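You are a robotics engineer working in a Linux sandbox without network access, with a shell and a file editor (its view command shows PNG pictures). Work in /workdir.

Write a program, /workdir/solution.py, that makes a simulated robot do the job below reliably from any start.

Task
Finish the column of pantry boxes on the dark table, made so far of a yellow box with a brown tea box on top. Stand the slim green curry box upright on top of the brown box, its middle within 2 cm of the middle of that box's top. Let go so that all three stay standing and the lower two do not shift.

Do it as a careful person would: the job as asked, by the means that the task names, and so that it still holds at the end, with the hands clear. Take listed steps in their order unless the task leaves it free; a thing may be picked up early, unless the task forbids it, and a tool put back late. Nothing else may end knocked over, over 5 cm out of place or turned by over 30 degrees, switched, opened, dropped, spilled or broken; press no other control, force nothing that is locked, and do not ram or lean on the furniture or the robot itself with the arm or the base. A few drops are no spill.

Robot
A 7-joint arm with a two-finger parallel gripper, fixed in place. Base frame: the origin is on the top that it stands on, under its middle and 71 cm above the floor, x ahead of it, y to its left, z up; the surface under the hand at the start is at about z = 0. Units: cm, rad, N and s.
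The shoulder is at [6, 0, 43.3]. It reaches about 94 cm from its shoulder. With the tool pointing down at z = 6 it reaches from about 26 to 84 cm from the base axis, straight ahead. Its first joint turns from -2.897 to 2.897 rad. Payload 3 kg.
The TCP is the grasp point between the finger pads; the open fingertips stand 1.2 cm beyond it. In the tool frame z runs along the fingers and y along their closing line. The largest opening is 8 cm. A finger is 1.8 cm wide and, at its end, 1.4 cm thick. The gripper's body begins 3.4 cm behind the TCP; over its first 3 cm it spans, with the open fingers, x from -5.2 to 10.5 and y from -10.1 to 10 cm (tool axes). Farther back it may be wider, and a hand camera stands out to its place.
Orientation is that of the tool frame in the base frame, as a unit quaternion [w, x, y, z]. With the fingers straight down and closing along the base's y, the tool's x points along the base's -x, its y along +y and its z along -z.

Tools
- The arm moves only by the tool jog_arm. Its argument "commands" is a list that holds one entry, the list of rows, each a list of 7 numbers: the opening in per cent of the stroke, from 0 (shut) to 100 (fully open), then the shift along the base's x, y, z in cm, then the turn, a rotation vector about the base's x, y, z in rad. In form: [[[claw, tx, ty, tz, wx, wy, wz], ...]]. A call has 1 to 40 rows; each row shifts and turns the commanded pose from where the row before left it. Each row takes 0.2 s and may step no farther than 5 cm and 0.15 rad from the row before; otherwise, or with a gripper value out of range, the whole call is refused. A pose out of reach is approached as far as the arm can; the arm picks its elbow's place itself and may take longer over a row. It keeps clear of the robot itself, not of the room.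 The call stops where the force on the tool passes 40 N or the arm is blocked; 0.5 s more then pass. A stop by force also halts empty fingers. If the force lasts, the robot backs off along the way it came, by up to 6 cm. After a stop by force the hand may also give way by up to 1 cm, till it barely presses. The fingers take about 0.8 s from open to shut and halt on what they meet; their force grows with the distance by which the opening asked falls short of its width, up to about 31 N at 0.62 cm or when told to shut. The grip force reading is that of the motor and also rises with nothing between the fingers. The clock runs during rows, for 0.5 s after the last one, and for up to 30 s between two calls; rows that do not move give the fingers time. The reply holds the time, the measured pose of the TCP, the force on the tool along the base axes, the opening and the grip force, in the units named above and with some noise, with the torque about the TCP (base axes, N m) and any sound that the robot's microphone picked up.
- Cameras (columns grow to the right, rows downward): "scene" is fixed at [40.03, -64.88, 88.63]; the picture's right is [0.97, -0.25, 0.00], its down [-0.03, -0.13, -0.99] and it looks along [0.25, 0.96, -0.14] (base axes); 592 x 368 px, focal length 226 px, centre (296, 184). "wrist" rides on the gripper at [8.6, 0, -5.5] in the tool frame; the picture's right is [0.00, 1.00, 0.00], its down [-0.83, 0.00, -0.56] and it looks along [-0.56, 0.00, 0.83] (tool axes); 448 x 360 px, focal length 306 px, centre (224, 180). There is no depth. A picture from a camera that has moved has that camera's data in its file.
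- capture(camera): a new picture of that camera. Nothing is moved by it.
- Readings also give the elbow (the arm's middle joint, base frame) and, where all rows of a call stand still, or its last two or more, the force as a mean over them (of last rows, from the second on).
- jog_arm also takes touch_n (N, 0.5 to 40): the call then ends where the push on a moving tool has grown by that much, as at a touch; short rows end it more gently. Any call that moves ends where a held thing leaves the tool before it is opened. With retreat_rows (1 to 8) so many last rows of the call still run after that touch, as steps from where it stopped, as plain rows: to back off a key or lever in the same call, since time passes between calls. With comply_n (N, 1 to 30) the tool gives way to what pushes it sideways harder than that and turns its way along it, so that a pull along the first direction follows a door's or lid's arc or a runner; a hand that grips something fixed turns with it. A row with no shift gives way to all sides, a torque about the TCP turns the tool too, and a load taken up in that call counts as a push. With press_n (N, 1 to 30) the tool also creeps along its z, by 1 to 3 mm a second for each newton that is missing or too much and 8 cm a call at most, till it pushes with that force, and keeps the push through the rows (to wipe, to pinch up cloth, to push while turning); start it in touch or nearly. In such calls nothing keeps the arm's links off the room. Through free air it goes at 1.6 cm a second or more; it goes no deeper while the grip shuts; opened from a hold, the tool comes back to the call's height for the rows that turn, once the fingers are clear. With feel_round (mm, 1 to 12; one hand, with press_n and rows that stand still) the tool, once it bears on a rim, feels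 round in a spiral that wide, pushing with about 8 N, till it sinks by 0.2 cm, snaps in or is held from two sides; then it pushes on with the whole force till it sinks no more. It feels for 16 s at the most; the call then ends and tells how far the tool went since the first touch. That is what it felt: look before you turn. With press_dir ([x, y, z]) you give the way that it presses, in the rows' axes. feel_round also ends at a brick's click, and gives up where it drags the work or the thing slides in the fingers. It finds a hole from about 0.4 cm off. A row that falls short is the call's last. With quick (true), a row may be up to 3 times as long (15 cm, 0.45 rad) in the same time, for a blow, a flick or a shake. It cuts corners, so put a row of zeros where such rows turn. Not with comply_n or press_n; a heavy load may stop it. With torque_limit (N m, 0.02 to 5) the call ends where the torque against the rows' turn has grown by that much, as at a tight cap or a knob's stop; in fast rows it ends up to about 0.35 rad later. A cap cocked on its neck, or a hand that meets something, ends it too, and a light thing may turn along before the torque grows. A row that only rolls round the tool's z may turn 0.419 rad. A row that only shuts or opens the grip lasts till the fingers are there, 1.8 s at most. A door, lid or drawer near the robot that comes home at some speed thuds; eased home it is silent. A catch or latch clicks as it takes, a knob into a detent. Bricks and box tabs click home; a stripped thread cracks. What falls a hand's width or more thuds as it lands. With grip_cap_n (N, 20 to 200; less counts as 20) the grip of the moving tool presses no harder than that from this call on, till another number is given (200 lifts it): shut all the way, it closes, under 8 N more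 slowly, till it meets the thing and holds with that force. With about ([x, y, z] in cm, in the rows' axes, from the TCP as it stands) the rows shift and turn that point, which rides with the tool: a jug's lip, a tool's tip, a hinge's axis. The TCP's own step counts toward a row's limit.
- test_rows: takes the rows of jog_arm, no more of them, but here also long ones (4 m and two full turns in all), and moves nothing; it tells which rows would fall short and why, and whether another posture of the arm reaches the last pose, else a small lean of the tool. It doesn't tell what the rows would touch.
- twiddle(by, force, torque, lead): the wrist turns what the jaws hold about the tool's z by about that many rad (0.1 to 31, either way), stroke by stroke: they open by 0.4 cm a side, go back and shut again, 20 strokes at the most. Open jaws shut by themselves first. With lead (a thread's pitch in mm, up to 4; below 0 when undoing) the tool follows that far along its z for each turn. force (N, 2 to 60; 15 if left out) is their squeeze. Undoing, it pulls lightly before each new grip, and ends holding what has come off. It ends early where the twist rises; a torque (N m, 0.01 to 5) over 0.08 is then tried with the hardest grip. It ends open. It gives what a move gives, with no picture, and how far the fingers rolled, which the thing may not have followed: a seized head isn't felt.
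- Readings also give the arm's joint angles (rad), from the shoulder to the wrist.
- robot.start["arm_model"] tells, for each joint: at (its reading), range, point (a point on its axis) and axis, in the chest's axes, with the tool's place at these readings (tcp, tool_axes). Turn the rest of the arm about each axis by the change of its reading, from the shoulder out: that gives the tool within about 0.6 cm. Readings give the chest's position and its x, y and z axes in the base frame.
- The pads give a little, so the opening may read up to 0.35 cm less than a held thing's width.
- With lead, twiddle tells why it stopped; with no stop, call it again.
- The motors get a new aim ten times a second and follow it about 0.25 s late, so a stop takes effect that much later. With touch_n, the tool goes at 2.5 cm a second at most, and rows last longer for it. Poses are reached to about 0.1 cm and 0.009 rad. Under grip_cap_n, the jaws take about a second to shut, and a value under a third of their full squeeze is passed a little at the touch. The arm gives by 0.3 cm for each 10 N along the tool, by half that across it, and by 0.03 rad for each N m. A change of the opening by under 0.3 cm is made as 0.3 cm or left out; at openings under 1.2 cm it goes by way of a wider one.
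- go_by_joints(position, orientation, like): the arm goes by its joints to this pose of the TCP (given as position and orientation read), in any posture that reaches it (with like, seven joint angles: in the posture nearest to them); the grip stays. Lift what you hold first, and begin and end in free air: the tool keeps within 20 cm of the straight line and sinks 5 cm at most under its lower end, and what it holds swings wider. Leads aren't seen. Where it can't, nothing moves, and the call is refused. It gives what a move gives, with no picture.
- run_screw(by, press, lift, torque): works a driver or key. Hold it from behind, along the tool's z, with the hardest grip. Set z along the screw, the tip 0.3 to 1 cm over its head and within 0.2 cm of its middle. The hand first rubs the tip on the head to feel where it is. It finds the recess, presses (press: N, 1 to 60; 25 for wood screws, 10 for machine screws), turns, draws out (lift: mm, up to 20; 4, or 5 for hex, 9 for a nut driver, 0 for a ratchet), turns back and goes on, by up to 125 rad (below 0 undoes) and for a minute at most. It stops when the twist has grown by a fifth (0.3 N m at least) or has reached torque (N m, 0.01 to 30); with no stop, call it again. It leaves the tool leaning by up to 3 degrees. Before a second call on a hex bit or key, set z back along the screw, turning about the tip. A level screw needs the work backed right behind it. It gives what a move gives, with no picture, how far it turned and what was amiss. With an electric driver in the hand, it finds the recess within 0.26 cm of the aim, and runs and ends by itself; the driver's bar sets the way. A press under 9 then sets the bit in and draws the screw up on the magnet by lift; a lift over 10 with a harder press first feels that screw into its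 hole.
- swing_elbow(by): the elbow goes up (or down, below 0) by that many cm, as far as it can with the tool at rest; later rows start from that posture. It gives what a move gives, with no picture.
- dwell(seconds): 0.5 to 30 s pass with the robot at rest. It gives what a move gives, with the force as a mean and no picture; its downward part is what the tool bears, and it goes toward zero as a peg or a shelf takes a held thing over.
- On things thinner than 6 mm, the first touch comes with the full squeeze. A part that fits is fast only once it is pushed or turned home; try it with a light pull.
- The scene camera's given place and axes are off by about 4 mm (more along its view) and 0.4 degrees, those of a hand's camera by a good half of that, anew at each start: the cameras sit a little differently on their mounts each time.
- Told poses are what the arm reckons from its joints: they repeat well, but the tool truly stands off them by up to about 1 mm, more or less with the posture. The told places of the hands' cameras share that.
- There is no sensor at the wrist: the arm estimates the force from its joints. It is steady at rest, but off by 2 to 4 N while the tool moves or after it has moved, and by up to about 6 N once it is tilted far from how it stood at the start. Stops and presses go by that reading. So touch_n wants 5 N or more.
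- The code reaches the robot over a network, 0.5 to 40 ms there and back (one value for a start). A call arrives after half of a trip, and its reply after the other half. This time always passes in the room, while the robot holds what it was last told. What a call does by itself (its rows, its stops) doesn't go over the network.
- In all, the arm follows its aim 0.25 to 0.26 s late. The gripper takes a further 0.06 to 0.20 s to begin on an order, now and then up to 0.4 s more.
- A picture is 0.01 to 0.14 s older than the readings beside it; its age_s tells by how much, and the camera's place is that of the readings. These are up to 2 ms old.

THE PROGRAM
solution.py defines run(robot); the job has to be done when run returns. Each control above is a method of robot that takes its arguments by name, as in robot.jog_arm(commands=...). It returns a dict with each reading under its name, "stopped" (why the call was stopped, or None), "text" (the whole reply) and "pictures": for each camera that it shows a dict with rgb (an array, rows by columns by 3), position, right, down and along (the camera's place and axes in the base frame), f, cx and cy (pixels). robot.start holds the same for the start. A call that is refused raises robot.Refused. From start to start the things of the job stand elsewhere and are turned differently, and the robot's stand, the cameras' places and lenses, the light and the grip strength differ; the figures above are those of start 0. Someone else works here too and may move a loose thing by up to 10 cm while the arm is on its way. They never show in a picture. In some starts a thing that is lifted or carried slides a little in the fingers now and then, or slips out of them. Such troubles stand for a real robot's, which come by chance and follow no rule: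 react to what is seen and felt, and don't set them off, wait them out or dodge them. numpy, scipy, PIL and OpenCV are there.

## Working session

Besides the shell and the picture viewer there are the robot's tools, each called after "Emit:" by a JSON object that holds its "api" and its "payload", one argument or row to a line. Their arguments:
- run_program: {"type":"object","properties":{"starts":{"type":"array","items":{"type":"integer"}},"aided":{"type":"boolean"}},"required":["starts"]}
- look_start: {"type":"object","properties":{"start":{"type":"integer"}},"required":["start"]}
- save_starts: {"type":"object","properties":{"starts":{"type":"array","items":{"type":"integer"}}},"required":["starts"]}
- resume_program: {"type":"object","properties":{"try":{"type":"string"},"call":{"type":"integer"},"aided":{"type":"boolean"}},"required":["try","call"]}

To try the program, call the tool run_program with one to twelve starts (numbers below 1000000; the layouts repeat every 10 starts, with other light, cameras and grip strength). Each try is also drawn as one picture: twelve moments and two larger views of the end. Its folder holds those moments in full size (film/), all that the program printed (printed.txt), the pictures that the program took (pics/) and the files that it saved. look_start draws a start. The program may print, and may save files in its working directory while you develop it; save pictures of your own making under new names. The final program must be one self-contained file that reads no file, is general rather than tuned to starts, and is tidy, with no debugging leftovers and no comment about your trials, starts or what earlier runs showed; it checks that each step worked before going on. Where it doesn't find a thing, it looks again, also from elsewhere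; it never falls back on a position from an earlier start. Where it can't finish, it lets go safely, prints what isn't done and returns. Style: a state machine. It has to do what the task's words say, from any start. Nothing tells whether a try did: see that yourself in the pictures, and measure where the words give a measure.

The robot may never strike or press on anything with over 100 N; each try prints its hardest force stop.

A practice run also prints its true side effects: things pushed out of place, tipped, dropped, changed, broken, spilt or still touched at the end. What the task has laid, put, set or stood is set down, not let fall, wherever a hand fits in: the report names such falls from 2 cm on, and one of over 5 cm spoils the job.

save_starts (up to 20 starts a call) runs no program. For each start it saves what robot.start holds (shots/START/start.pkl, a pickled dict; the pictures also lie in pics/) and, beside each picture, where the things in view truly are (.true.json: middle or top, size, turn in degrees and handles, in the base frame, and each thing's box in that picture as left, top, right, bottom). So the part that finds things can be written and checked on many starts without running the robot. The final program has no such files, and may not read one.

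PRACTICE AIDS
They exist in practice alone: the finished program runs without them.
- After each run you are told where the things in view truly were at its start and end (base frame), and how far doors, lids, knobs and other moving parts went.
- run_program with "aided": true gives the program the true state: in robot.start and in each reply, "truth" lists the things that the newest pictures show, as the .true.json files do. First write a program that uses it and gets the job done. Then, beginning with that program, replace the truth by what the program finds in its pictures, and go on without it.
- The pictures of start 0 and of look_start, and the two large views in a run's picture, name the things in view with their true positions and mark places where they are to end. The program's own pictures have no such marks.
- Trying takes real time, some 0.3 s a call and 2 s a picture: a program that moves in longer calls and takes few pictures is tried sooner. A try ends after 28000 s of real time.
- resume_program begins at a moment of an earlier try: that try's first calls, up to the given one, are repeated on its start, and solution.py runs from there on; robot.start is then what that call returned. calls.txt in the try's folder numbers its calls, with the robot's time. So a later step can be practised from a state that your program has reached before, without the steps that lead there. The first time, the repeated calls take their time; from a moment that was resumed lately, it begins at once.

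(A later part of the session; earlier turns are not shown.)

Emit:
{"api": "save_starts", "payload": {
  "starts": [49,50,51,52,53,54,55,56,57,58,59,60,61,62,63,64,65,66,67,68]
}}

```text
shots/49: start.pkl, pics/000_scene.true.json, pics/000_wrist.true.json
shots/50: start.pkl, pics/000_scene.true.json, pics/000_wrist.true.json
shots/51: start.pkl, pics/000_scene.true.json, pics/000_wrist.true.json
shots/52: start.pkl, pics/000_scene.true.json, pics/000_wrist.true.json
shots/53: start.pkl, pics/000_scene.true.json, pics/000_wrist.true.json
shots/54: start.pkl, pics/000_scene.true.json, pics/000_wrist.true.json
shots/55: start.pkl, pics/000_scene.true.json, pics/000_wrist.true.json
shots/56: start.pkl, pics/000_scene.true.json, pics/000_wrist.true.json
shots/57: start.pkl, pics/000_scene.true.json, pics/000_wrist.true.json
shots/58: start.pkl, pics/000_scene.true.json, pics/000_wrist.true.json
shots/59: start.pkl, pics/000_scene.true.json, pics/000_wrist.true.json
shots/60: start.pkl, pics/000_scene.true.json, pics/000_wrist.true.json
shots/61: start.pkl, pics/000_scene.true.json, pics/000_wrist.true.json
shots/62: start.pkl, pics/000_scene.true.json, pics/000_wrist.true.json
shots/63: start.pkl, pics/000_scene.true.json, pics/000_wrist.true.json
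shots/64: start.pkl, pics/000_scene.true.json, pics/000_wrist.true.json
shots/65: start.pkl, pics/000_scene.true.json, pics/000_wrist.true.json
shots/66: start.pkl, pics/000_scene.true.json, pics/000_wrist.true.json
shots/67: start.pkl, pics/000_scene.true.json, pics/000_wrist.true.json
shots/68: start.pkl, pics/000_scene.true.json, pics/000_wrist.true.json
```

Emit:
{"api": "save_starts", "payload": {
  "starts": [69,70,71,72,73,74,75,76,77,78,79,80,81,82,83,84,85,86,87,88]
}}

```text
shots/69: start.pkl, pics/000_scene.true.json, pics/000_wrist.true.json
shots/70: start.pkl, pics/000_scene.true.json, pics/000_wrist.true.json
shots/71: start.pkl, pics/000_scene.true.json, pics/000_wrist.true.json
shots/72: start.pkl, pics/000_scene.true.json, pics/000_wrist.true.json
shots/73: start.pkl, pics/000_scene.true.json, pics/000_wrist.true.json
shots/74: start.pkl, pics/000_scene.true.json, pics/000_wrist.true.json
shots/75: start.pkl, pics/000_scene.true.json, pics/000_wrist.true.json
shots/76: start.pkl, pics/000_scene.true.json, pics/000_wrist.true.json
shots/77: start.pkl, pics/000_scene.true.json, pics/000_wrist.true.json
shots/78: start.pkl, pics/000_scene.true.json, pics/000_wrist.true.json
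shots/79: start.pkl, pics/000_scene.true.json, pics/000_wrist.true.json
shots/80: start.pkl, pics/000_scene.true.json, pics/000_wrist.true.json
shots/81: start.pkl, pics/000_scene.true.json, pics/000_wrist.true.json
shots/82: start.pkl, pics/000_scene.true.json, pics/000_wrist.true.json
shots/83: start.pkl, pics/000_scene.true.json, pics/000_wrist.true.json
shots/84: start.pkl, pics/000_scene.true.json, pics/000_wrist.true.json
shots/85: start.pkl, pics/000_scene.true.json, pics/000_wrist.true.json
shots/86: start.pkl, pics/000_scene.true.json, pics/000_wrist.true.json
shots/87: start.pkl, pics/000_scene.true.json, pics/000_wrist.true.json
shots/88: start.pkl, pics/000_scene.true.json, pics/000_wrist.true.json
```

Emit:
{"api": "save_starts", "payload": {
  "starts": [89,90,91,92,93,94,95,96,97,98,99,100,101,102,103,104,105,106,107,108]
}}

```text
shots/89: start.pkl, pics/000_scene.true.json, pics/000_wrist.true.json
shots/90: start.pkl, pics/000_scene.true.json, pics/000_wrist.true.json
shots/91: start.pkl, pics/000_scene.true.json, pics/000_wrist.true.json
shots/92: start.pkl, pics/000_scene.true.json, pics/000_wrist.true.json
shots/93: start.pkl, pics/000_scene.true.json, pics/000_wrist.true.json
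shots/94: start.pkl, pics/000_scene.true.json, pics/000_wrist.true.json
shots/95: start.pkl, pics/000_scene.true.json, pics/000_wrist.true.json
shots/96: start.pkl, pics/000_scene.true.json, pics/000_wrist.true.json
shots/97: start.pkl, pics/000_scene.true.json, pics/000_wrist.true.json
shots/98: start.pkl, pics/000_scene.true.json, pics/000_wrist.true.json
shots/99: start.pkl, pics/000_scene.true.json, pics/000_wrist.true.json
shots/100: start.pkl, pics/000_scene.true.json, pics/000_wrist.true.json
shots/101: start.pkl, pics/000_scene.true.json, pics/000_wrist.true.json
shots/102: start.pkl, pics/000_scene.true.json, pics/000_wrist.true.json
shots/103: start.pkl, pics/000_scene.true.json, pics/000_wrist.true.json
shots/104: start.pkl, pics/000_scene.true.json, pics/000_wrist.true.json
shots/105: start.pkl, pics/000_scene.true.json, pics/000_wrist.true.json
shots/106: start.pkl, pics/000_scene.true.json, pics/000_wrist.true.json
shots/107: start.pkl, pics/000_scene.true.json, pics/000_wrist.true.json
shots/108: start.pkl, pics/000_scene.true.json, pics/000_wrist.true.json
```

```bash
cd /workdir; python3 - <<'E'
import pickle,numpy as np,os,json,collections
L=[];lay=collections.defaultdict(set)
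for s in sorted(map(int,os.listdir('shots'))):
    d=pickle.load(open(f'shots/{s}/start.pkl','rb'))
    L.append((d['position'][0],s,d['position'],d['elbow'],d['joint angles'],d['orientation']))
    t=json.load(open(f'shots/{s}/pics/000_scene.true.json'))['things']
    lay[s%10].add(tuple((tuple(x['centre']),x['yaw'],tuple(x['size'])) for x in t if 'box' in x['name'] and x['centre'][2]<40 and 'barley' not in x['name']))
L.sort()
for l in L[:22]+L[-3:]: print(*l[1:5])
P=np.array([l[2] for l in L]); print(P.min(0),P.max(0), np.abs(np.array([l[5] for l in L])).max(0))
print({k:len(v) for k,v in lay.items()})
E
```

```text
82 [-18.59, 51.37, 58.66] [2.0, 8.2, 74.7] [2.049, 0.028, -0.033, 1.634, 0.002, 1.48, 2.018]
62 [-17.51, 45.26, 56.4] [4.9, 2.7, 75.81] [2.117, -0.166, -0.063, 1.916, -0.009, 1.391, 2.058]
90 [-16.64, 37.26, 60.22] [-9.9, -8.89, 70.39] [0.859, -0.731, 0.86, 1.997, 0.534, 1.66, 1.625]
95 [-16.41, 35.73, 60.21] [-9.91, -10.31, 69.91] [0.897, -0.77, 0.824, 2.033, 0.539, 1.676, 1.618]
15 [-16.08, 45.8, 56.85] [3.91, 2.21, 75.8] [1.82, -0.171, 0.182, 1.906, 0.033, 1.405, 1.998]
5 [-16.0, 44.22, 57.58] [5.31, 1.22, 75.88] [2.016, -0.213, 0.016, 1.936, 0.003, 1.419, 2.03]
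99 [-15.13, 46.05, 54.88] [3.2, 1.6, 75.81] [1.644, -0.187, 0.326, 1.963, 0.061, 1.356, 1.953]
49 [-14.67, 48.39, 56.72] [1.03, 3.0, 75.4] [1.136, -0.164, 0.775, 1.85, 0.115, 1.412, 1.885]
102 [-13.85, 46.48, 55.9] [2.53, 1.32, 75.78] [1.478, -0.201, 0.449, 1.941, 0.089, 1.384, 1.904]
98 [-13.13, 46.67, 52.31] [2.49, 1.31, 75.7] [1.464, -0.202, 0.456, 2.033, 0.091, 1.29, 1.887]
51 [-12.32, 46.89, 51.19] [1.29, 0.99, 75.58] [1.265, -0.223, 0.623, 2.061, 0.138, 1.269, 1.836]
74 [-7.66, 32.68, 58.88] [-17.38, -10.79, 63.4] [0.648, -1.087, 0.731, 2.204, 0.656, 1.829, 1.239]
16 [-7.55, 32.74, 54.5] [-17.51, -12.1, 62.49] [0.696, -1.114, 0.773, 2.325, 0.689, 1.738, 1.239]
24 [-6.83, 32.88, 58.44] [-17.89, -10.3, 63.0] [0.62, -1.101, 0.733, 2.218, 0.667, 1.829, 1.206]
89 [-6.58, 48.29, 57.05] [0.41, 0.8, 75.5] [1.04, -0.265, 0.691, 1.93, 0.169, 1.421, 1.688]
92 [-6.48, 48.04, 53.19] [-2.41, 0.19, 74.89] [0.827, -0.34, 0.874, 2.032, 0.265, 1.344, 1.609]
41 [-5.8, 39.83, 57.68] [1.59, -7.49, 74.81] [1.389, -0.494, 0.368, 2.154, 0.173, 1.454, 1.696]
105 [-5.55, 41.62, 51.92] [0.99, -5.9, 74.99] [1.332, -0.449, 0.433, 2.255, 0.19, 1.302, 1.677]
97 [-4.56, 42.78, 59.8] [-1.48, -4.69, 74.69] [1.087, -0.457, 0.569, 2.023, 0.241, 1.513, 1.595]
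37 [-3.44, 46.85, 51.77] [-0.31, -0.99, 75.28] [1.045, -0.332, 0.641, 2.126, 0.202, 1.29, 1.604]
39 [-2.63, 48.46, 58.62] [-1.47, 0.68, 75.09] [0.813, -0.326, 0.792, 1.906, 0.234, 1.475, 1.555]
86 [-2.08, 47.21, 57.57] [-1.0, -0.7, 75.2] [0.939, -0.347, 0.677, 1.977, 0.216, 1.442, 1.56]
94 [47.73, 19.34, 49.87] [4.29, -0.4, 75.91] [0.391, -0.309, 0.04, 2.227, 0.012, 1.222, 0.426]
71 [48.95, 24.17, 54.13] [6.91, 0.9, 75.89] [0.464, -0.218, 0.045, 2.028, 0.01, 1.332, 0.504]
96 [50.89, 22.46, 51.91] [7.79, 1.31, 75.9] [0.396, -0.187, 0.063, 2.053, 0.012, 1.276, 0.454]
[-18.59  13.57  49.21] [50.89 53.01 60.22] [0.002 0.003 1.    0.002]
{0: 1, 1: 1, 2: 1, 3: 1, 4: 1, 5: 1, 6: 1, 7: 1, 8: 1, 9: 1}
```

```bash
cd /workdir; python3 - <<'E'
import pickle,numpy as np,cv2
def ray(s,u,v):
    P=pickle.load(open(f'shots/{s}/start.pkl','rb'))['pictures']['scene']
    d=P['along']+P['right']*(u-P['cx'])/P['f']+P['down']*(v-P['cy'])/P['f']
    return P['position'],d/np.linalg.norm(d)
def tri(rs):
    A=sum(np.eye(3)-np.outer(d,d) for o,d in rs); b=sum((np.eye(3)-np.outer(d,d))@o for o,d in rs); return np.linalg.solve(A,b)
print(tri([ray(1,369,152),ray(2,343,137),ray(3,453,266),ray(6,268,233),ray(8,345,222)]))
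ims=[pickle.load(open(f'shots/{s}/start.pkl','rb'))['pictures']['scene']['rgb'][...,::-1] for s in (16,24,74,90,95,82)]
cv2.imwrite('dev/z.png',np.vstack([np.hstack(ims[:3]),np.hstack(ims[3:])]))
for s in (16,24,74,90,95,82,41,97):
    d=pickle.load(open(f'shots/{s}/start.pkl','rb')); print(s,np.array(d['arm_model']['point'])[[3,4]]+[0,0,43.3],d['pictures']['scene']['position'])
E
cat > solution.py <<'E'
import numpy as np
def run(robot):
    print(robot.test_rows(commands=[[[100,30,10,0,0,0,0]]])['text'])
    try:
        r=robot.go_by_joints(position=[20,52,55],orientation=[0,0,1,0])
        print(r['text'])
    except robot.Refused as e: print('refused',e)
E
```

```text
[-16.42983057  17.24886526  10.05357825]
16 [[-17.46 -12.09  62.54]
 [-10.44  24.42  75.21]] [ 21.99 -64.88  88.62]
24 [[-17.9  -10.28  63.05]
 [ -9.99  24.67  79.14]] [ 21.99 -49.89  88.61]
74 [[-17.37 -10.78  63.41]
 [-10.6   24.37  79.57]] [ 21.91 -49.92  88.63]
90 [[ -9.91  -8.86  70.41]
 [-16.15  28.46  80.93]] [ 40.05 -64.89  88.59]
95 [[ -9.94 -10.29  69.89]
 [-15.97  26.93  80.92]] [39.94 64.94 88.56]
82 [[  2.03   8.24  74.65]
 [-14.79  43.42  79.38]] [21.94 50.02 88.54]
41 [[ 1.59 -7.51 74.78]
 [-4.72 31.09 78.39]] [39.86 64.86 88.42]
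97 [[-1.51 -4.74 74.73]
 [-4.36 34.   80.49]] [39.92 64.99 88.56]
```

View /workdir/dev/z.png

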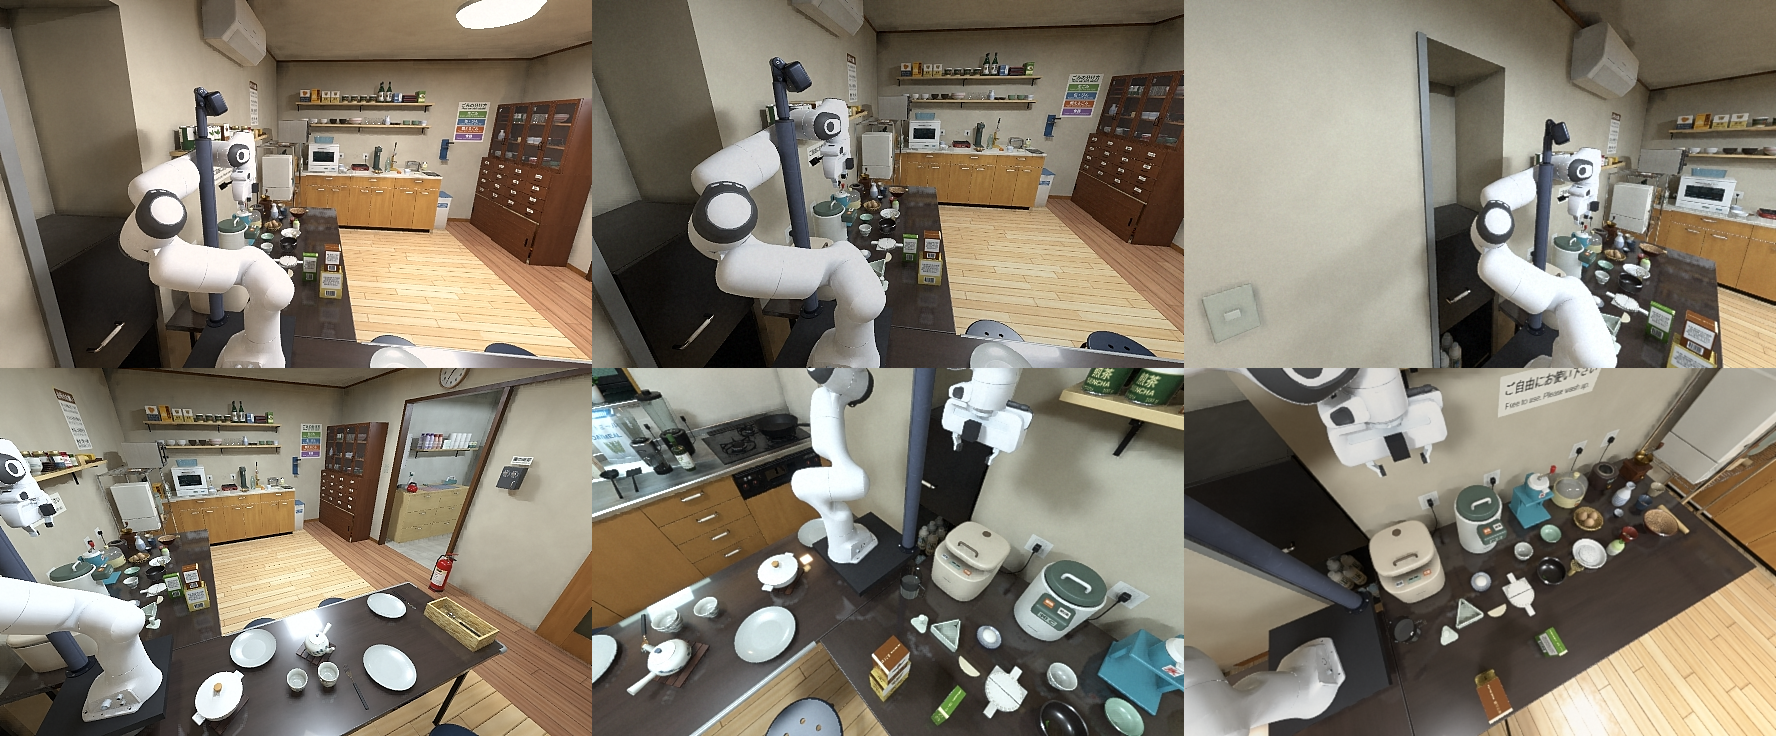

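Emit:
{"api": "run_program", "payload": {
  "starts": [16,24,90,95],
  "aided": true
}}

```text
start 16: the program ran to its end; ended at 0 s after 2 calls; force stops 0; side effects: none; picture: runs/009_start16/film.png
truly, at the start (base frame, cm): curry roux box middle [18.8, 60.9, 8.0], turned 180.0 degrees; roasted tea box middle [30.0, 50.0, 21.0], turned 180.0 degrees; sencha tin middle [-30.7, 50.7, 78.5], turned 81.0 degrees; rice cooker cancel key middle [-13.6, 34.8, 16.8], slid to -0.0 (shut 0.0, open 0.2); rice cooker start key middle [-13.6, 45.2, 16.8], slid to -0.0 (shut 0.0, open 0.2); sencha tin middle [-30.7, 59.1, 78.5], turned 66.0 degrees; sencha tin middle [-39.2, 50.7, 78.5], turned 99.0 degrees
truly, at the end (base frame, cm): curry roux box middle [18.8, 60.9, 8.0], turned 180.0 degrees; roasted tea box middle [30.0, 50.0, 21.0], turned 180.0 degrees; sencha tin middle [-30.7, 50.7, 78.5], turned 81.0 degrees; rice cooker cancel key middle [-13.6, 34.8, 16.8], slid to -0.0 (shut 0.0, open 0.2); rice cooker start key middle [-13.6, 45.2, 16.8], slid to -0.0 (shut 0.0, open 0.2); sencha tin middle [-30.7, 59.1, 78.5], turned 66.0 degrees; sencha tin middle [-39.2, 50.7, 78.5], turned 99.0 degrees
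truly, parts that move: rice cooker cancel key slides from 0 (shut) to 2 (open) mm: -0 at the start, -0 to -0 on the way, -0 at the end; rice cooker start key slides from 0 (shut) to 2 (open) mm: -0 at the start, -0 to -0 on the way, -0 at the end
would fall short: row 1 (row 1: the arm would meet the robot's body; short by 30.2 cm and 0.0 rad; another posture of the arm reaches the last pose)
refused it found no way there; nothing moved

start 24: the program ran to its end; ended at 0 s after 2 calls; force stops 0; side effects: none; picture: runs/009_start24/film.png
truly, at the start (base frame, cm): curry roux box middle [19.5, 64.5, 8.0], turned 180.0 degrees; roasted tea box middle [30.0, 50.0, 21.0], turned 180.0 degrees; sencha tin middle [-30.7, 50.7, 78.5], turned 81.0 degrees; sencha tin middle [-30.7, 59.1, 78.5], turned 66.0 degrees; sencha tin middle [-39.2, 50.7, 78.5], turned 99.0 degrees
truly, at the end (base frame, cm): curry roux box middle [19.5, 64.5, 8.0], turned 180.0 degrees; roasted tea box middle [30.0, 50.0, 21.0], turned 180.0 degrees; sencha tin middle [-30.7, 50.7, 78.5], turned 81.0 degrees; sencha tin middle [-30.7, 59.1, 78.5], turned 66.0 degrees; sencha tin middle [-39.2, 50.7, 78.5], turned 99.0 degrees
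would fall short: row 1 (row 1: the arm would meet the robot's body; short by 31.2 cm and 0.0 rad; another posture of the arm reaches the last pose)
refused it found no way there; nothing moved

start 90: the program ran to its end; ended at 0 s after 2 calls; force stops 0; side effects: none; picture: runs/009_start90/film.png
truly, at the start (base frame, cm): curry roux box middle [12.0, 65.2, 8.0], turned 180.0 degrees; roasted tea box middle [25.0, 50.0, 21.0], turned 180.0 degrees; rice cooker cancel key middle [-18.6, 34.8, 16.8], slid to -0.0 (shut 0.0, open 0.2); rice cooker start key middle [-18.6, 45.2, 16.8], slid to -0.0 (shut 0.0, open 0.2); rice cooker lid middle [-31.9, 40.0, 18.4], turned to -0.0 degrees (shut 0.0, open 88.0)
truly, at the end (base frame, cm): curry roux box middle [12.0, 65.2, 8.0], turned 180.0 degrees; roasted tea box middle [25.0, 50.0, 21.0], turned 180.0 degrees; rice cooker cancel key middle [-18.6, 34.8, 16.8], slid to -0.0 (shut 0.0, open 0.2); rice cooker start key middle [-18.6, 45.2, 16.8], slid to -0.0 (shut 0.0, open 0.2); rice cooker lid middle [-31.9, 40.0, 18.4], turned to -0.0 degrees (shut 0.0, open 88.0)
truly, parts that move: rice cooker cancel key slides from 0 (shut) to 2 (open) mm: -0 at the start, -0 to -0 on the way, -0 at the end; rice cooker start key slides from 0 (shut) to 2 (open) mm: -0 at the start, -0 to -0 on the way, -0 at the end; rice cooker lid turns from 0 (shut) to 88 (open) degrees: -0 at the start, -0 to -0 on the way, -0 at the end
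would fall short: row 1 (row 1: the arm would meet the robot's body; short by 22.3 cm and 0.0 rad; another posture of the arm reaches the last pose)
refused it found no way there; nothing moved

start 95: the program ran to its end; ended at 0 s after 2 calls; force stops 0; side effects: none; picture: runs/009_start95/film.png
truly, at the start (base frame, cm): curry roux box middle [18.6, 67.2, 8.0], turned 180.0 degrees; roasted tea box middle [25.0, 50.0, 21.0], turned 180.0 degrees; sencha tin middle [-35.7, 50.7, 78.5], turned 81.0 degrees; sencha tin middle [-35.8, 59.1, 78.5], turned 66.0 degrees; sencha tin middle [-44.2, 50.6, 78.5], turned 99.0 degrees; roasted tea box middle [-35.1, 68.7, 79.0], turned 90.0 degrees; rice cooker cancel key middle [-18.6, 34.8, 16.8], slid to -0.0 (shut 0.0, open 0.2); rice cooker start key middle [-18.6, 45.2, 16.8], slid to -0.0 (shut 0.0, open 0.2); rice cooker lid middle [-31.9, 40.0, 18.4], turned to -0.0 degrees (shut 0.0, open 88.0)
truly, at the end (base frame, cm): curry roux box middle [18.6, 67.2, 8.0], turned 180.0 degrees; roasted tea box middle [25.0, 50.0, 21.0], turned 180.0 degrees; sencha tin middle [-35.7, 50.7, 78.5], turned 81.0 degrees; sencha tin middle [-35.8, 59.1, 78.5], turned 66.0 degrees; sencha tin middle [-44.2, 50.6, 78.5], turned 99.0 degrees; roasted tea box middle [-35.1, 68.7, 79.0], turned 90.0 degrees; rice cooker cancel key middle [-18.6, 34.8, 16.8], slid to -0.0 (shut 0.0, open 0.2); rice cooker start key middle [-18.6, 45.2, 16.8], slid to -0.0 (shut 0.0, open 0.2); rice cooker lid middle [-31.9, 40.0, 18.4], turned to -0.0 degrees (shut 0.0, open 88.0)
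truly, parts that move: rice cooker cancel key slides from 0 (shut) to 2 (open) mm: -0 at the start, -0 to -0 on the way, -0 at the end; rice cooker start key slides from 0 (shut) to 2 (open) mm: -0 at the start, -0 to -0 on the way, -0 at the end; rice cooker lid turns from 0 (shut) to 88 (open) degrees: -0 at the start, -0 to -0 on the way, -0 at the end
would fall short: row 1 (row 1: the arm would meet the robot's body; short by 22.6 cm and 0.0 rad; another posture of the arm reaches the last pose)
refused it found no way there; nothing moved
```

```bash
cd /workdir; python3 - <<'E'
import pickle,numpy as np,cv2
def load(s): return pickle.load(open(f'shots/{s}/start.pkl','rb'))
def proj(P,X):
    D=np.array(X)-P['position']; return np.array([P['cx']+P['f']*(D@P['right'])/(D@P['along']),P['cy']+P['f']*(D@P['down'])/(D@P['along'])])
ims=[]
for s,(x0,y0) in ((24,(60,30)),(95,(160,0)),(1,(220,0)),(8,(240,10))):
    d=load(s);P=d['pictures']['scene']
    im=cv2.resize(P['rgb'][y0:y0+330,x0:x0+220,::-1],None,fx=2,fy=2,interpolation=cv2.INTER_CUBIC)
    f=lambda X:tuple(int(v) for v in (proj(P,X)-[x0,y0])*2)
    for z in range(0,110,10): 
        cv2.circle(im,f([-16.4,17.2,z]),3,(0,0,255),-1); cv2.circle(im,f([-10,10,z]),3,(0,255,255),-1)
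    pts=np.array(d['arm_model']['point'])+d['chest position']
    for a,b in zip(pts,pts[1:]): cv2.line(im,f(a),f(b),(0,255,0),1)
    ims.append(im)
cv2.imwrite('dev/z.png',np.hstack(ims))
E
```

```text
(no output)
```

View /workdir/dev/z.png

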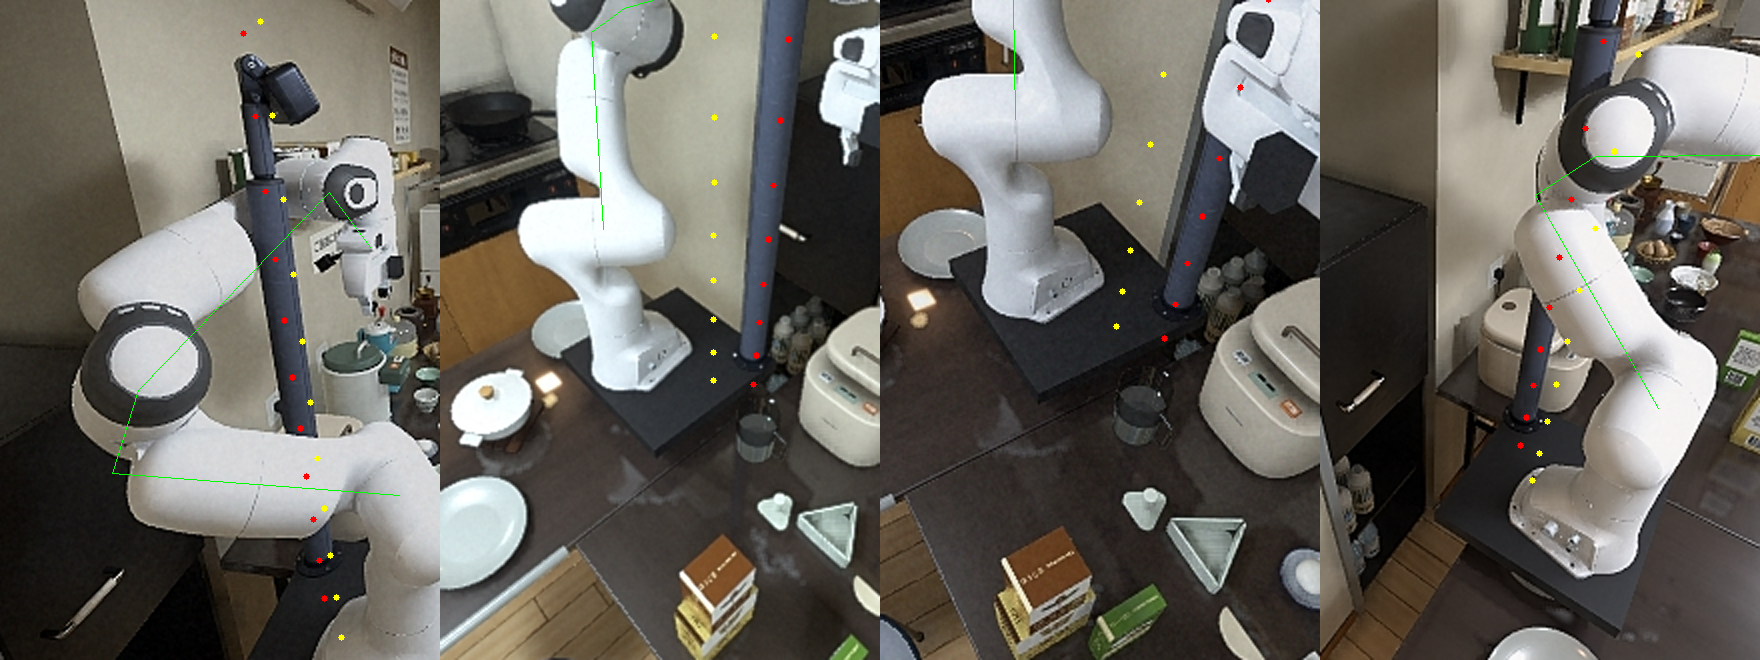

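```bash
cd /workdir; cat > solution.py <<'E'
import numpy as np, re, itertools
def run(robot):
    def t(rows):
        x=robot.test_rows(commands=[rows])['text']
        m=re.search(r"row (\d+): (.*?); short by ([\d.]+) cm and ([\d.]+)",x)
        return 'ok' if not m else f"{m[2][-8:]} {m[3]}/{m[4]}"
    print([(d,t([[100,*[15*v for v in d],0,0,0]])) for d in itertools.product((-1,0,1),repeat=3) if any(d)])
    print([(d,t([[100,0,0,0,*[float(v) for v in d]]])) for d in np.vstack([np.eye(3),-np.eye(3)]).astype(int).tolist()])
    for by in (10,-10):
        try:
            r=robot.swing_elbow(by=by)
            print(by,r['elbow'],r['wrist_force'],r['text'][-330:-100])
            print(t([[100,30,10,0,0,0,0]]))
        except robot.Refused as e: print('refused',e)
E
```

```text
(no output)
```

Emit:
{"api": "run_program", "payload": {
  "starts": [24,90],
  "aided": true
}}

```text
start 24: the program ran to its end; ended at 2 s after 36 calls; force stops 0; side effects: none; picture: runs/010_start24/film.png
truly, at the start (base frame, cm): curry roux box middle [19.5, 64.5, 8.0], turned 180.0 degrees; roasted tea box middle [30.0, 50.0, 21.0], turned 180.0 degrees; sencha tin middle [-30.7, 50.7, 78.5], turned 81.0 degrees; sencha tin middle [-30.7, 59.1, 78.5], turned 66.0 degrees; sencha tin middle [-39.2, 50.7, 78.5], turned 99.0 degrees
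truly, at the end (base frame, cm): curry roux box middle [19.5, 64.5, 8.0], turned 180.0 degrees; roasted tea box middle [30.0, 50.0, 21.0], turned 180.0 degrees; sencha tin middle [-30.7, 50.7, 78.5], turned 81.0 degrees; sencha tin middle [-30.7, 59.1, 78.5], turned 66.0 degrees; sencha tin middle [-39.2, 50.7, 78.5], turned 99.0 degrees
[((-1, -1, -1), "t's body 24.0/0.0"), ((-1, -1, 0), "t's body 19.6/0.0"), ((-1, -1, 1), "t's body 24.1/0.0"), ((-1, 0, -1), 'ok'), ((-1, 0, 0), 'ok'), ((-1, 0, 1), "t's body 14.7/0.0"), ((-1, 1, -1), 'ok'), ((-1, 1, 0), 'ok'), ((-1, 1, 1), "t's body 8.5/0.0"), ((0, -1, -1), "t's body 19.0/0.0"), ((0, -1, 0), "t's body 13.4/0.0"), ((0, -1, 1), "t's body 19.1/0.0"), ((0, 0, -1), 'ok'), ((0, 0, 1), "t's body 9.5/0.0"), ((0, 1, -1), 'ok'), ((0, 1, 0), "t's body 5.4/0.0"), ((0, 1, 1), "t's body 18.4/0.0"), ((1, -1, -1), "t's body 17.0/0.0"), ((1, -1, 0), "t's body 14.7/0.0"), ((1, -1, 1), "t's body 19.2/0.0"), ((1, 0, -1), "t's body 18.0/0.0"), ((1, 0, 0), "t's body 14.5/0.0"), ((1, 0, 1), "t's body 20.0/0.0"), ((1, 1, -1), "t's body 23.8/0.0"), ((1, 1, 0), "t's body 19.8/0.0"), ((1, 1, 1), "t's body 24.5/0.0")]
[([1, 0, 0], "t's body 0.0/0.925"), ([0, 1, 0], "t's body 0.0/0.89"), ([0, 0, 1], 'ok'), ([-1, 0, 0], "t's body 0.0/0.419"), ([0, -1, 0], 'ok'), ([0, 0, -1], 'ok')]
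10 [-17.89, -10.3, 63.0] [0.0, 0.0, 0.0] _force: [0.0, 0.0, 0.0]
moment: [0.0, 0.0, 0.0]
finger_gap: 8.0
finger_force: 0.1
joint angles: [0.62, -1.101, 0.733, 2.218, 0.667, 1.829, 1.206]
elbow: [-17.89, -10.3, 63.0]
out of reach, approached as far as the arm can: row 1
c
t's body 31.2/0.0
-10 [-25.3, 0.1, 52.6] [-2.6, -0.2, 0.4] 45]
orientation: [0.001, 0.0, 1.0, 0.0]
wrist_force: [-2.6, -0.2, 0.4]
moment: [0.02, -0.23, 0.14]
finger_gap: 8.0
finger_force: 0.1
joint angles: [0.166, -1.475, 0.696, 2.157, 0.904, 2.192, 0.883]
elbow: [-25.3, 0.1, 52.6]
chest 
t's body 30.4/0.0

start 90: the program ran to its end; ended at 3 s after 36 calls; force stops 0; side effects: none; picture: runs/010_start90/film.png
truly, at the start (base frame, cm): curry roux box middle [12.0, 65.2, 8.0], turned 180.0 degrees; roasted tea box middle [25.0, 50.0, 21.0], turned 180.0 degrees; rice cooker cancel key middle [-18.6, 34.8, 16.8], slid to -0.0 (shut 0.0, open 0.2); rice cooker start key middle [-18.6, 45.2, 16.8], slid to -0.0 (shut 0.0, open 0.2); rice cooker lid middle [-31.9, 40.0, 18.4], turned to -0.0 degrees (shut 0.0, open 88.0)
truly, at the end (base frame, cm): curry roux box middle [12.0, 65.2, 8.0], turned 180.0 degrees; roasted tea box middle [25.0, 50.0, 21.0], turned 180.0 degrees; rice cooker cancel key middle [-18.6, 34.8, 16.8], slid to -0.0 (shut 0.0, open 0.2); rice cooker start key middle [-18.6, 45.2, 16.8], slid to -0.0 (shut 0.0, open 0.2); rice cooker lid middle [-31.9, 40.0, 18.4], turned to -0.0 degrees (shut 0.0, open 88.0)
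truly, parts that move: rice cooker cancel key slides from 0 (shut) to 2 (open) mm: -0 at the start, -0 to -0 on the way, -0 at the end; rice cooker start key slides from 0 (shut) to 2 (open) mm: -0 at the start, -0 to -0 on the way, -0 at the end; rice cooker lid turns from 0 (shut) to 88 (open) degrees: -0 at the start, -0 to -0 on the way, -0 at the end
[((-1, -1, -1), 'ok'), ((-1, -1, 0), 'ok'), ((-1, -1, 1), "t's body 20.0/0.0"), ((-1, 0, -1), 'ok'), ((-1, 0, 0), 'ok'), ((-1, 0, 1), 'ok'), ((-1, 1, -1), 'ok'), ((-1, 1, 0), "t's body 2.5/0.0"), ((-1, 1, 1), "t's body 11.9/0.0"), ((0, -1, -1), "t's body 13.8/0.0"), ((0, -1, 0), "t's body 10.0/0.0"), ((0, -1, 1), "t's body 16.4/0.0"), ((0, 0, -1), 'ok'), ((0, 0, 1), "t's body 9.4/0.0"), ((0, 1, -1), 'ok'), ((0, 1, 0), "t's body 1.9/0.0"), ((0, 1, 1), "t's body 11.5/0.0"), ((1, -1, -1), "t's body 19.5/0.0"), ((1, -1, 0), "t's body 14.8/0.0"), ((1, -1, 1), "t's body 19.9/0.0"), ((1, 0, -1), "t's body 7.4/0.0"), ((1, 0, 0), "t's body 6.3/0.0"), ((1, 0, 1), "t's body 12.7/0.0"), ((1, 1, -1), "t's body 2.0/0.0"), ((1, 1, 0), "t's body 11.5/0.0"), ((1, 1, 1), "t's body 18.4/0.0")]
[([1, 0, 0], "t's body 0.0/0.768"), ([0, 1, 0], "t's body 0.0/0.663"), ([0, 0, 1], 'ok'), ([-1, 0, 0], "t's body 0.0/0.454"), ([0, -1, 0], 'ok'), ([0, 0, -1], 'ok')]
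10 [-6.29, -8.69, 72.31] [-0.4, 0.4, -0.2]  [-0.4, 0.4, -0.2]
moment: [0.05, 0.03, 0.01]
finger_gap: 8.01
finger_force: 0.0
joint angles: [1.018, -0.627, 0.792, 2.009, 0.431, 1.599, 1.719]
elbow: [-6.29, -8.69, 72.31]
out of reach, approached as far as the arm can: row 1
c
t's body 22.4/0.0
-10 [-19.69, -6.02, 62.49] [-1.2, 1.2, 0.2] ]
orientation: [0.0, -0.001, 1.0, 0.001]
wrist_force: [-1.2, 1.2, 0.2]
moment: [-0.17, -0.01, 0.06]
finger_gap: 8.01
finger_force: 0.1
joint angles: [0.476, -1.091, 0.895, 1.95, 0.829, 1.922, 1.358]
elbow: [-19.69, -6.02, 62.49]
c
t's body 22.3/0.0
```

```bash
cd /workdir; cat > dev/arm.py <<'E'
import pickle,numpy as np
from scipy.spatial.transform import Rotation as Rot
from scipy.optimize import minimize
d=pickle.load(open('/workdir/shots/0/start.pkl','rb')); M=d['arm_model']; C=np.array(d['chest position'])
AT=np.array(M['at']);PT=np.array(M['point'])+C;AX=np.array(M['axis']);AX/=np.linalg.norm(AX,axis=1)[:,None];RG=np.array(M['range'])
TCP=np.array(M['tcp'])+C;TA=np.array(M['tool_axes']).T
def fk(q):
    q=np.atleast_2d(q);n=len(q)
    R=np.tile(np.eye(3),(n,1,1));t=np.zeros((n,3));P=[];A=[]
    for i in range(7):
        P.append(R@PT[i]+t);A.append(R@AX[i])
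        Ri=Rot.from_rotvec(np.outer(q[:,i]-AT[i],AX[i])).as_matrix()
        t=t+np.einsum('nij,nj->ni',R,PT[i]-Ri@PT[i]);R=R@Ri
    return R@TCP+t,R@TA,P,A
def spheres(q,side=1):
    p,R,P,A=fk(q);S=[]
    def add(c,r):S.append((c,r))
    for s in np.linspace(0,1,5): add(P[1]+(P[2]-P[1])*s,6.5)
    for s in (-5,0,5): add(P[3]+A[3]*s,6)
    W=P[4];f=A[4];y=A[5]*side
    for s in (38,34,30,26,22): add(W-f*s,5.8)
    add(W-f*18+y*4,4.5)
    for s in (15,12,9,6): add(W-f*s+y*9,3)
    add(W+y*8,5);add(W+y*3,5);add(W+y*.5,4.8)
    z=R[:,:,2];x=R[:,:,0];yy=R[:,:,1]
    for s in (24,20,16,13): add(p-z*s,4.8)
    for a in (-7.5,-4,0,4,7.5):
        for s in (6,10): add(p-z*s+yy*a,3.4)
    add(p-z*7-x*3.5,2.5);add(p-z*7+x*9.5,2.2);add(p-z*8.5+x*6,1.5);add(p-z*14-yy*6,3.5)
    add(p+yy*5,2);add(p-yy*5,2)
    return np.stack([c for c,r in S],1),np.array([r for c,r in S])
def boxd(X,lo,hi):
    c=(np.array(lo)+hi)/2;h=(np.array(hi)-lo)/2;e=np.abs(X-c)-h
    return np.linalg.norm(np.maximum(e,0),axis=-1)+np.minimum(e.max(-1),0)
def clear(q,side=1):
    X,r=spheres(q,side)
    mast=np.hypot(np.hypot(X[...,0]+16.4,X[...,1]-17.2),np.maximum(X[...,2]-96,0))-2.4-r
    head=boxd(X,[-18,11,87],[-7,23,99])-r
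    room=np.minimum.reduce([X[...,0]+45,boxd(X,[-60,42,62],[-25,150,92]),boxd(X,[-60,0,120],[-20,150,170]),X[...,2]-30])-r
    return np.minimum(mast,head).min(1),room.min(1)
if __name__=='__main__':
    import os
    for side in (1,-1):
        out=[]
        for s in sorted(map(int,os.listdir('/workdir/shots'))):
            e=pickle.load(open(f'/workdir/shots/{s}/start.pkl','rb'));q=np.array(e['joint angles'])
            assert np.linalg.norm(fk(q)[0][0]-e['position'])<.3
            m,r=clear(q,side); out.append((round(m[0],1),round(r[0],1),s))
        print(side,[tuple(map(float,o)) for o in sorted(out)[:12]])
E
python3 dev/arm.py
```

```text
1 [(-2.1, -2.7, 5.0), (-1.9, 6.8, 8.0), (-1.7, -3.6, 62.0), (-1.6, 6.8, 97.0), (-1.5, -2.8, 15.0), (-1.3, -1.8, 99.0), (-1.1, 6.8, 105.0), (-1.0, 6.8, 41.0), (-0.9, -0.5, 102.0), (-0.4, 1.3, 98.0), (-0.1, 2.8, 51.0), (0.1, -5.2, 82.0)]
-1 [(-1.9, 6.8, 8.0), (0.1, -5.2, 82.0), (0.3, 6.8, 97.0), (0.4, -1.4, 49.0), (0.4, 6.8, 39.0), (0.9, -2.8, 15.0), (0.9, 6.8, 92.0), (1.1, 6.7, 89.0), (1.2, -2.7, 5.0), (1.2, -0.5, 102.0), (1.2, 6.8, 86.0), (1.3, -3.6, 62.0)]
```

```bash
cd /workdir; cat > dev/t.py <<'E'
import sys; sys.path.insert(0,'dev')
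from arm import *
import cv2
def proj(P,X):
    D=np.array(X)-P['position']; return np.array([P['cx']+P['f']*(D@P['right'])/(D@P['along']),P['cy']+P['f']*(D@P['down'])/(D@P['along'])]),D@P['along']
ims=[]
for s,(x0,y0) in ((24,(70,30)),(16,(90,40)),(8,(300,0)),(0,(0,60))):
    d=pickle.load(open(f'shots/{s}/start.pkl','rb'));P=d['pictures']['scene']
    im=cv2.resize(P['rgb'][y0:y0+260,x0:x0+220,::-1],None,fx=2,fy=2,interpolation=cv2.INTER_CUBIC)
    q=np.array(d['joint angles'])
    for side in (1,-1):
        X,r=spheres(q,side);X=X[0]
        m=np.hypot(X[:,0]+16.4,X[:,1]-17.2)-2.4-r; print(s,side,q,m.argmin(),m.min().round(1),X[m.argmin()].round(0))
    X,r=spheres(q,1)
    for c,rr in zip(X[0],r):
        u,z=proj(P,c); cv2.circle(im,tuple(int(v) for v in (u-[x0,y0])*2),int(2*P['f']*rr/z),(0,0,255),1)
    ims.append(im)
cv2.imwrite('dev/z.png',np.hstack(ims))
E
python3 dev/t.py
```

```text
24 1 [ 0.62  -1.101  0.733  2.218  0.667  1.829  1.206] 16 0.2 [-21.  20.  77.]
24 -1 [ 0.62  -1.101  0.733  2.218  0.667  1.829  1.206] 20 2.9 [-9. 24. 79.]
16 1 [ 0.696 -1.114  0.773  2.325  0.689  1.738  1.239] 16 0.3 [-22.  19.  74.]
16 -1 [ 0.696 -1.114  0.773  2.325  0.689  1.738  1.239] 20 2.4 [-10.  24.  75.]
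8 1 [-0.093 -0.777  0.812  2.358  0.543  1.405  0.452] 7 -1.9 [-14.  11.  67.]
8 -1 [-0.093 -0.777  0.812  2.358  0.543  1.405  0.452] 7 -1.9 [-14.  11.  67.]
0 1 [ 1.037 -0.447 -0.14   2.258 -0.061  1.328  0.927] 7 17.5 [-0. -3. 76.]
0 -1 [ 1.037 -0.447 -0.14   2.258 -0.061  1.328  0.927] 7 17.5 [-0. -3. 76.]
```

View /workdir/dev/z.png

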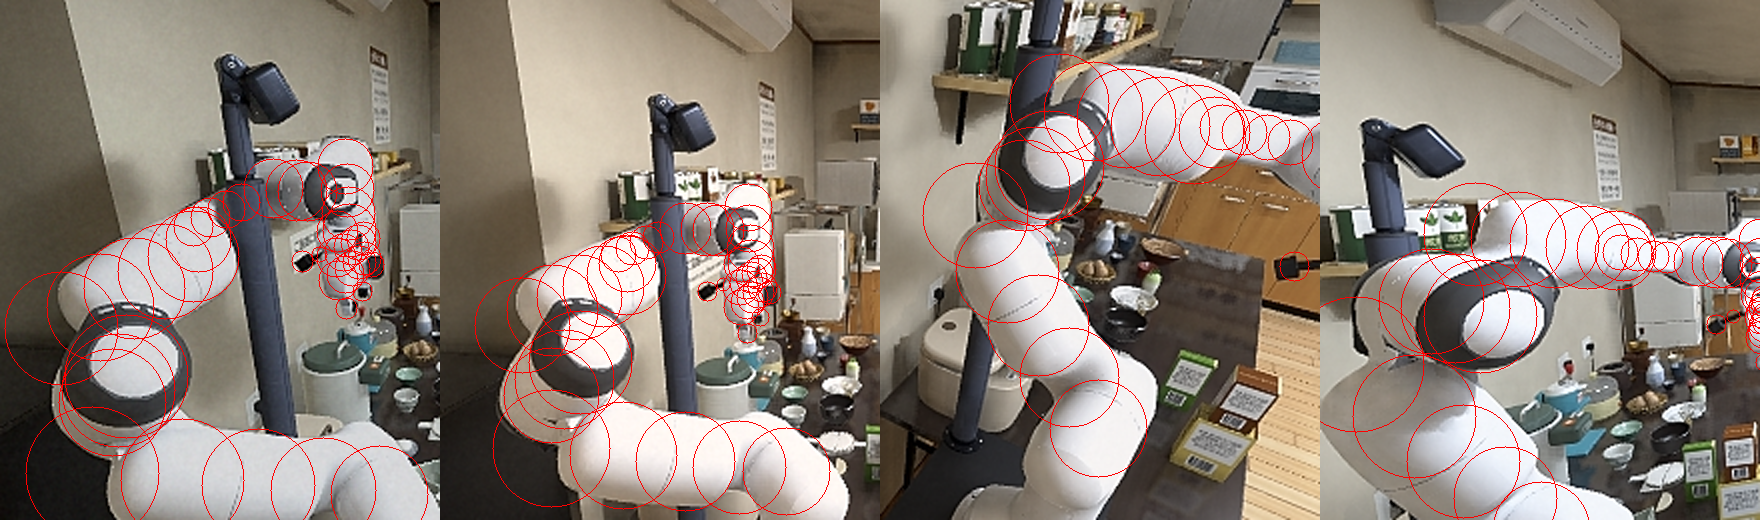

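```bash
cd /workdir; sed -i 's/np.linspace(0,1,5): add(P\[1\]+(P\[2\]-P\[1\])\*s,6.5)/np.linspace(0,.75,4): add(P[1]+(P[2]-P[1])*s,6.2)/; s/for s in (38,34,30,26,22)/for s in (33,30,26,22)/' dev/arm.py
cat > dev/route.py <<'E'
import sys; sys.path.insert(0,'/workdir/dev')
from arm import *
starts=[np.array(pickle.load(open(f'/workdir/shots/{s}/start.pkl','rb'))['joint angles']) for s in (16,24,74,90,95)]
ready=np.array([0.9,-0.1,0.2,1.8,0.03,1.45,1.1])
def seg(a,b,n=14): return a+(b-a)*np.linspace(0,1,n)[1:,None]
def ev(V,n=14):
    V=V.reshape(-1,7)
    first=np.vstack([seg(s,V[0],n) for s in starts])
    rest=np.vstack([seg(a,b,n) for a,b in zip(V,list(V[1:])+[ready])])
    m,r=clear(np.vstack([first,rest]))
    need=np.r_[np.tile(np.linspace(0,4,n)[1:],len(starts)),np.full(len(rest),4.5)]
    return m,r,need
def cost(V):
    m,r,need=ev(V); W=V.reshape(-1,7)
    lim=np.maximum(0,RG[:,0]+.3-W)+np.maximum(0,W-RG[:,1]+.3)
    path=np.vstack([np.mean(starts,0),W,ready])
    return (np.maximum(0,need-m)**2).sum()+(np.maximum(0,6-r)**2).sum()+100*(lim**2).sum()+2*(np.diff(path,axis=0)**2).sum()
rng=np.random.default_rng(int(sys.argv[1]))
res=[]
for it in range(6):
    V=np.array([[1.0,-.9,1.0,2.1,.8,1.8,1.8],[1.1,-.9,1.1,1.6,.8,1.5,1.8],[1,-.7,1.1,.7,.5,1.0,1.5],[.9,-.2,.3,.6,.2,1.2,1.2]])+rng.normal(0,.3,(4,7))
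    o=minimize(cost,V.ravel(),method='L-BFGS-B',options=dict(maxiter=120))
    res.append((o.fun,o.x))
f,x=min(res,key=lambda t:t[0]); m,r,need=ev(x,40)
print([round(t[0],1) for t in res]); print(x.reshape(-1,7).round(2).tolist()); print((m-need).min(),m[195:].min(),r.min())
p,R,P,A=fk(x.reshape(-1,7)); print(p.round(0),P[3].round(0),P[4].round(0),R[:,:,2].round(1))
E
(OMP_NUM_THREADS=1 python3 dev/route.py 0 > dev/r0.txt &  OMP_NUM_THREADS=1 python3 dev/route.py 1 > dev/r1.txt; wait); cat dev/r0.txt dev/r1.txt
```

```text
[np.float64(129.5), np.float64(288.5), np.float64(462.6), np.float64(133.2), np.float64(189.5), np.float64(57.9)]
[[0.51, -1.26, 0.96, 2.21, 0.47, 2.15, 0.68], [0.53, -1.4, 1.13, 2.4, 0.6, 1.65, 1.81], [2.14, -1.29, -0.37, 0.98, 0.42, 0.76, 1.73], [1.2, -0.49, -0.17, 1.12, 0.13, 1.09, 1.03]]
-2.4590379490486205 2.0409620509513795 2.894794161885282
[[ -8.  26.  52.]
 [ -4.  34.  45.]
 [ 47. -31. 114.]
 [ 25.  25. 116.]] [[-22.  -8.  57.]
 [-24.  -9.  52.]
 [ 24. -22.  59.]
 [  5.  -8.  75.]] [[-18.  28.  72.]
 [-18.  28.  62.]
 [ 43. -34.  92.]
 [ 15.   5. 111.]] [[ 0.3 -0.4 -0.9]
 [ 0.5 -0.1 -0.9]
 [-0.1  0.4  0.9]
 [ 0.4  0.9 -0.1]]
[np.float64(75.5), np.float64(145.1), np.float64(165.0), np.float64(165.1), np.float64(362.2), np.float64(161.1)]
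[[-0.66, 0.07, 0.02, 2.0, 0.11, 1.66, 1.36], [-0.27, 0.04, 0.07, 1.95, 0.09, 1.6, 1.31], [0.11, 0.0, 0.11, 1.9, 0.06, 1.54, 1.25], [0.51, -0.05, 0.15, 1.85, 0.05, 1.5, 1.17]]
-4.46402512040527 9.962742757621465 1.2452040584545774
[[ 43. -24.  41.]
 [ 52.  -8.  44.]
 [ 54.  12.  48.]
 [ 46.  33.  52.]] [[14. -6. 74.]
 [15. -2. 75.]
 [14.  2. 75.]
 [11.  4. 75.]] [[ 45. -29.  63.]
 [ 53. -10.  67.]
 [ 52.  10.  70.]
 [ 42.  29.  74.]] [[-0.4  0.4 -0.8]
 [-0.4  0.2 -0.9]
 [-0.3 -0.  -1. ]
 [-0.2 -0.1 -1. ]]
```

```bash
cd /workdir; cat > dev/route.py <<'E'
import sys; sys.path.insert(0,'/workdir/dev')
from arm import *
from scipy.optimize import least_squares
starts=[np.array(pickle.load(open(f'/workdir/shots/{s}/start.pkl','rb'))['joint angles']) for s in (16,24,74,90,95)]
ready=np.array([0.9,-0.1,0.2,1.8,0.03,1.45,1.1])
def ik(p,R,e,q0):
    def f(q):
        a,B,P,A=fk(q); return np.r_[a[0]-p,10*(B[0]-R).ravel(),.1*(P[3][0]-e)]
    return least_squares(f,q0).x
D=np.diag([-1.,1,-1])
w1=ik([-26,35,56],D,[-14,-10,65],starts[1]); w2=ik([-27.5,17,58],D,[-4,-22,62],w1); w3=ik([-27,3,62],D,[10,-20,65],w2)
w4=w3.copy(); w4[3]-=.7; w4[1]*=.5
w5=np.array([w4[0],-.2,w4[2],.6,0,1,w4[6]])
V0=np.array([w1,w2,w3,w4,w5]);print(V0.round(2),clear(V0))
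def seg(a,b,n): return a+(b-a)*np.linspace(0,1,n)[1:,None]
def ev(V,n=25):
    V=V.reshape(-1,7)
    first=np.vstack([seg(s,V[0],n) for s in starts])
    rest=np.vstack([seg(a,b,n) for a,b in zip(V,list(V[1:])+[ready])])
    m,r=clear(np.vstack([first,rest]))
    need=np.r_[np.tile(np.linspace(0,3,n)[1:],len(starts)),np.full(len(rest),4.)]
    return m,r,need
def res(V):
    m,r,need=ev(V); W=V.reshape(-1,7)
    lim=np.maximum(0,RG[:,0]+.3-W)+np.maximum(0,W-RG[:,1]+.3)
    path=np.vstack([np.mean(starts,0),W,ready])
    return np.r_[np.maximum(0,need-m),np.maximum(0,6.5-r),10*lim.ravel(),1.5*np.diff(path,axis=0).ravel()]
x=V0.ravel()
for k in range(25):
    x=least_squares(res,x,bounds=(x-.08,x+.08),max_nfev=8).x
m,r,need=ev(x,80)
print((res(x)**2).sum(),x.reshape(-1,7).round(2).tolist()); print((m-need).min(),m[:395].reshape(5,-1).min(1),m[395:].min(),r.min())
p,R,P,A=fk(x.reshape(-1,7)); print(np.c_[p.round(0),P[3].round(0),P[4].round(0),R[:,:,2].round(1)])
E
OMP_NUM_THREADS=1 python3 dev/route.py
```

```text
[[ 0.76 -0.9   1.04  1.98  0.75  1.69  1.69]
 [ 1.33 -1.05  0.78  2.18  0.68  1.79  1.96]
 [ 1.97 -0.95  0.6   2.18  0.49  1.79  2.47]
 [ 1.97 -0.48  0.6   1.48  0.49  1.79  2.47]
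 [ 1.97 -0.2   0.6   0.6   0.    1.    2.47]] (array([ 5.56151876,  2.6915115 ,  6.73906297,  5.54659854, 10.73413155]), array([-3.8951191 ,  5.81166706,  6.30143509, -0.87022364, -4.95458752]))
134.8362978559741 [[0.38, -1.57, 0.98, 2.31, 1.27, 2.36, 1.61], [1.66, -0.81, 0.32, 1.37, 0.42, 2.56, 1.12], [1.74, -0.93, 0.32, 1.46, 0.43, 2.25, 1.45], [1.59, -0.86, 0.17, 1.1, 0.34, 1.95, 1.52], [1.21, -0.5, -0.04, 0.92, 0.21, 1.69, 1.41]]
-2.1164246402367413 [0.38254667 0.39332187 0.53813177 0.61066391 1.13584919] 1.8835753597632587 2.660425711079635
[[-2.00e+01  3.00e+01  4.50e+01 -2.60e+01 -5.00e+00  4.80e+01 -1.80e+01
   2.80e+01  6.70e+01 -2.00e-01 -3.00e-01 -9.00e-01]
 [-1.20e+01 -0.00e+00  8.50e+01  5.00e+00 -1.80e+01  7.10e+01 -7.00e+00
  -7.00e+00  1.06e+02  0.00e+00 -0.00e+00 -1.00e+00]
 [-1.60e+01 -1.00e+00  8.70e+01  7.00e+00 -2.10e+01  6.90e+01 -7.00e+00
  -1.10e+01  1.04e+02 -2.00e-01  2.00e-01 -1.00e+00]
 [-1.00e+01  2.00e+00  1.04e+02  5.00e+00 -1.90e+01  7.00e+01 -0.00e+00
  -1.80e+01  1.09e+02 -3.00e-01  7.00e-01 -6.00e-01]
 [ 1.20e+01  2.20e+01  1.10e+02  4.00e+00 -7.00e+00  7.50e+01  7.00e+00
   0.00e+00  1.13e+02  1.00e-01  9.00e-01 -5.00e-01]]
```

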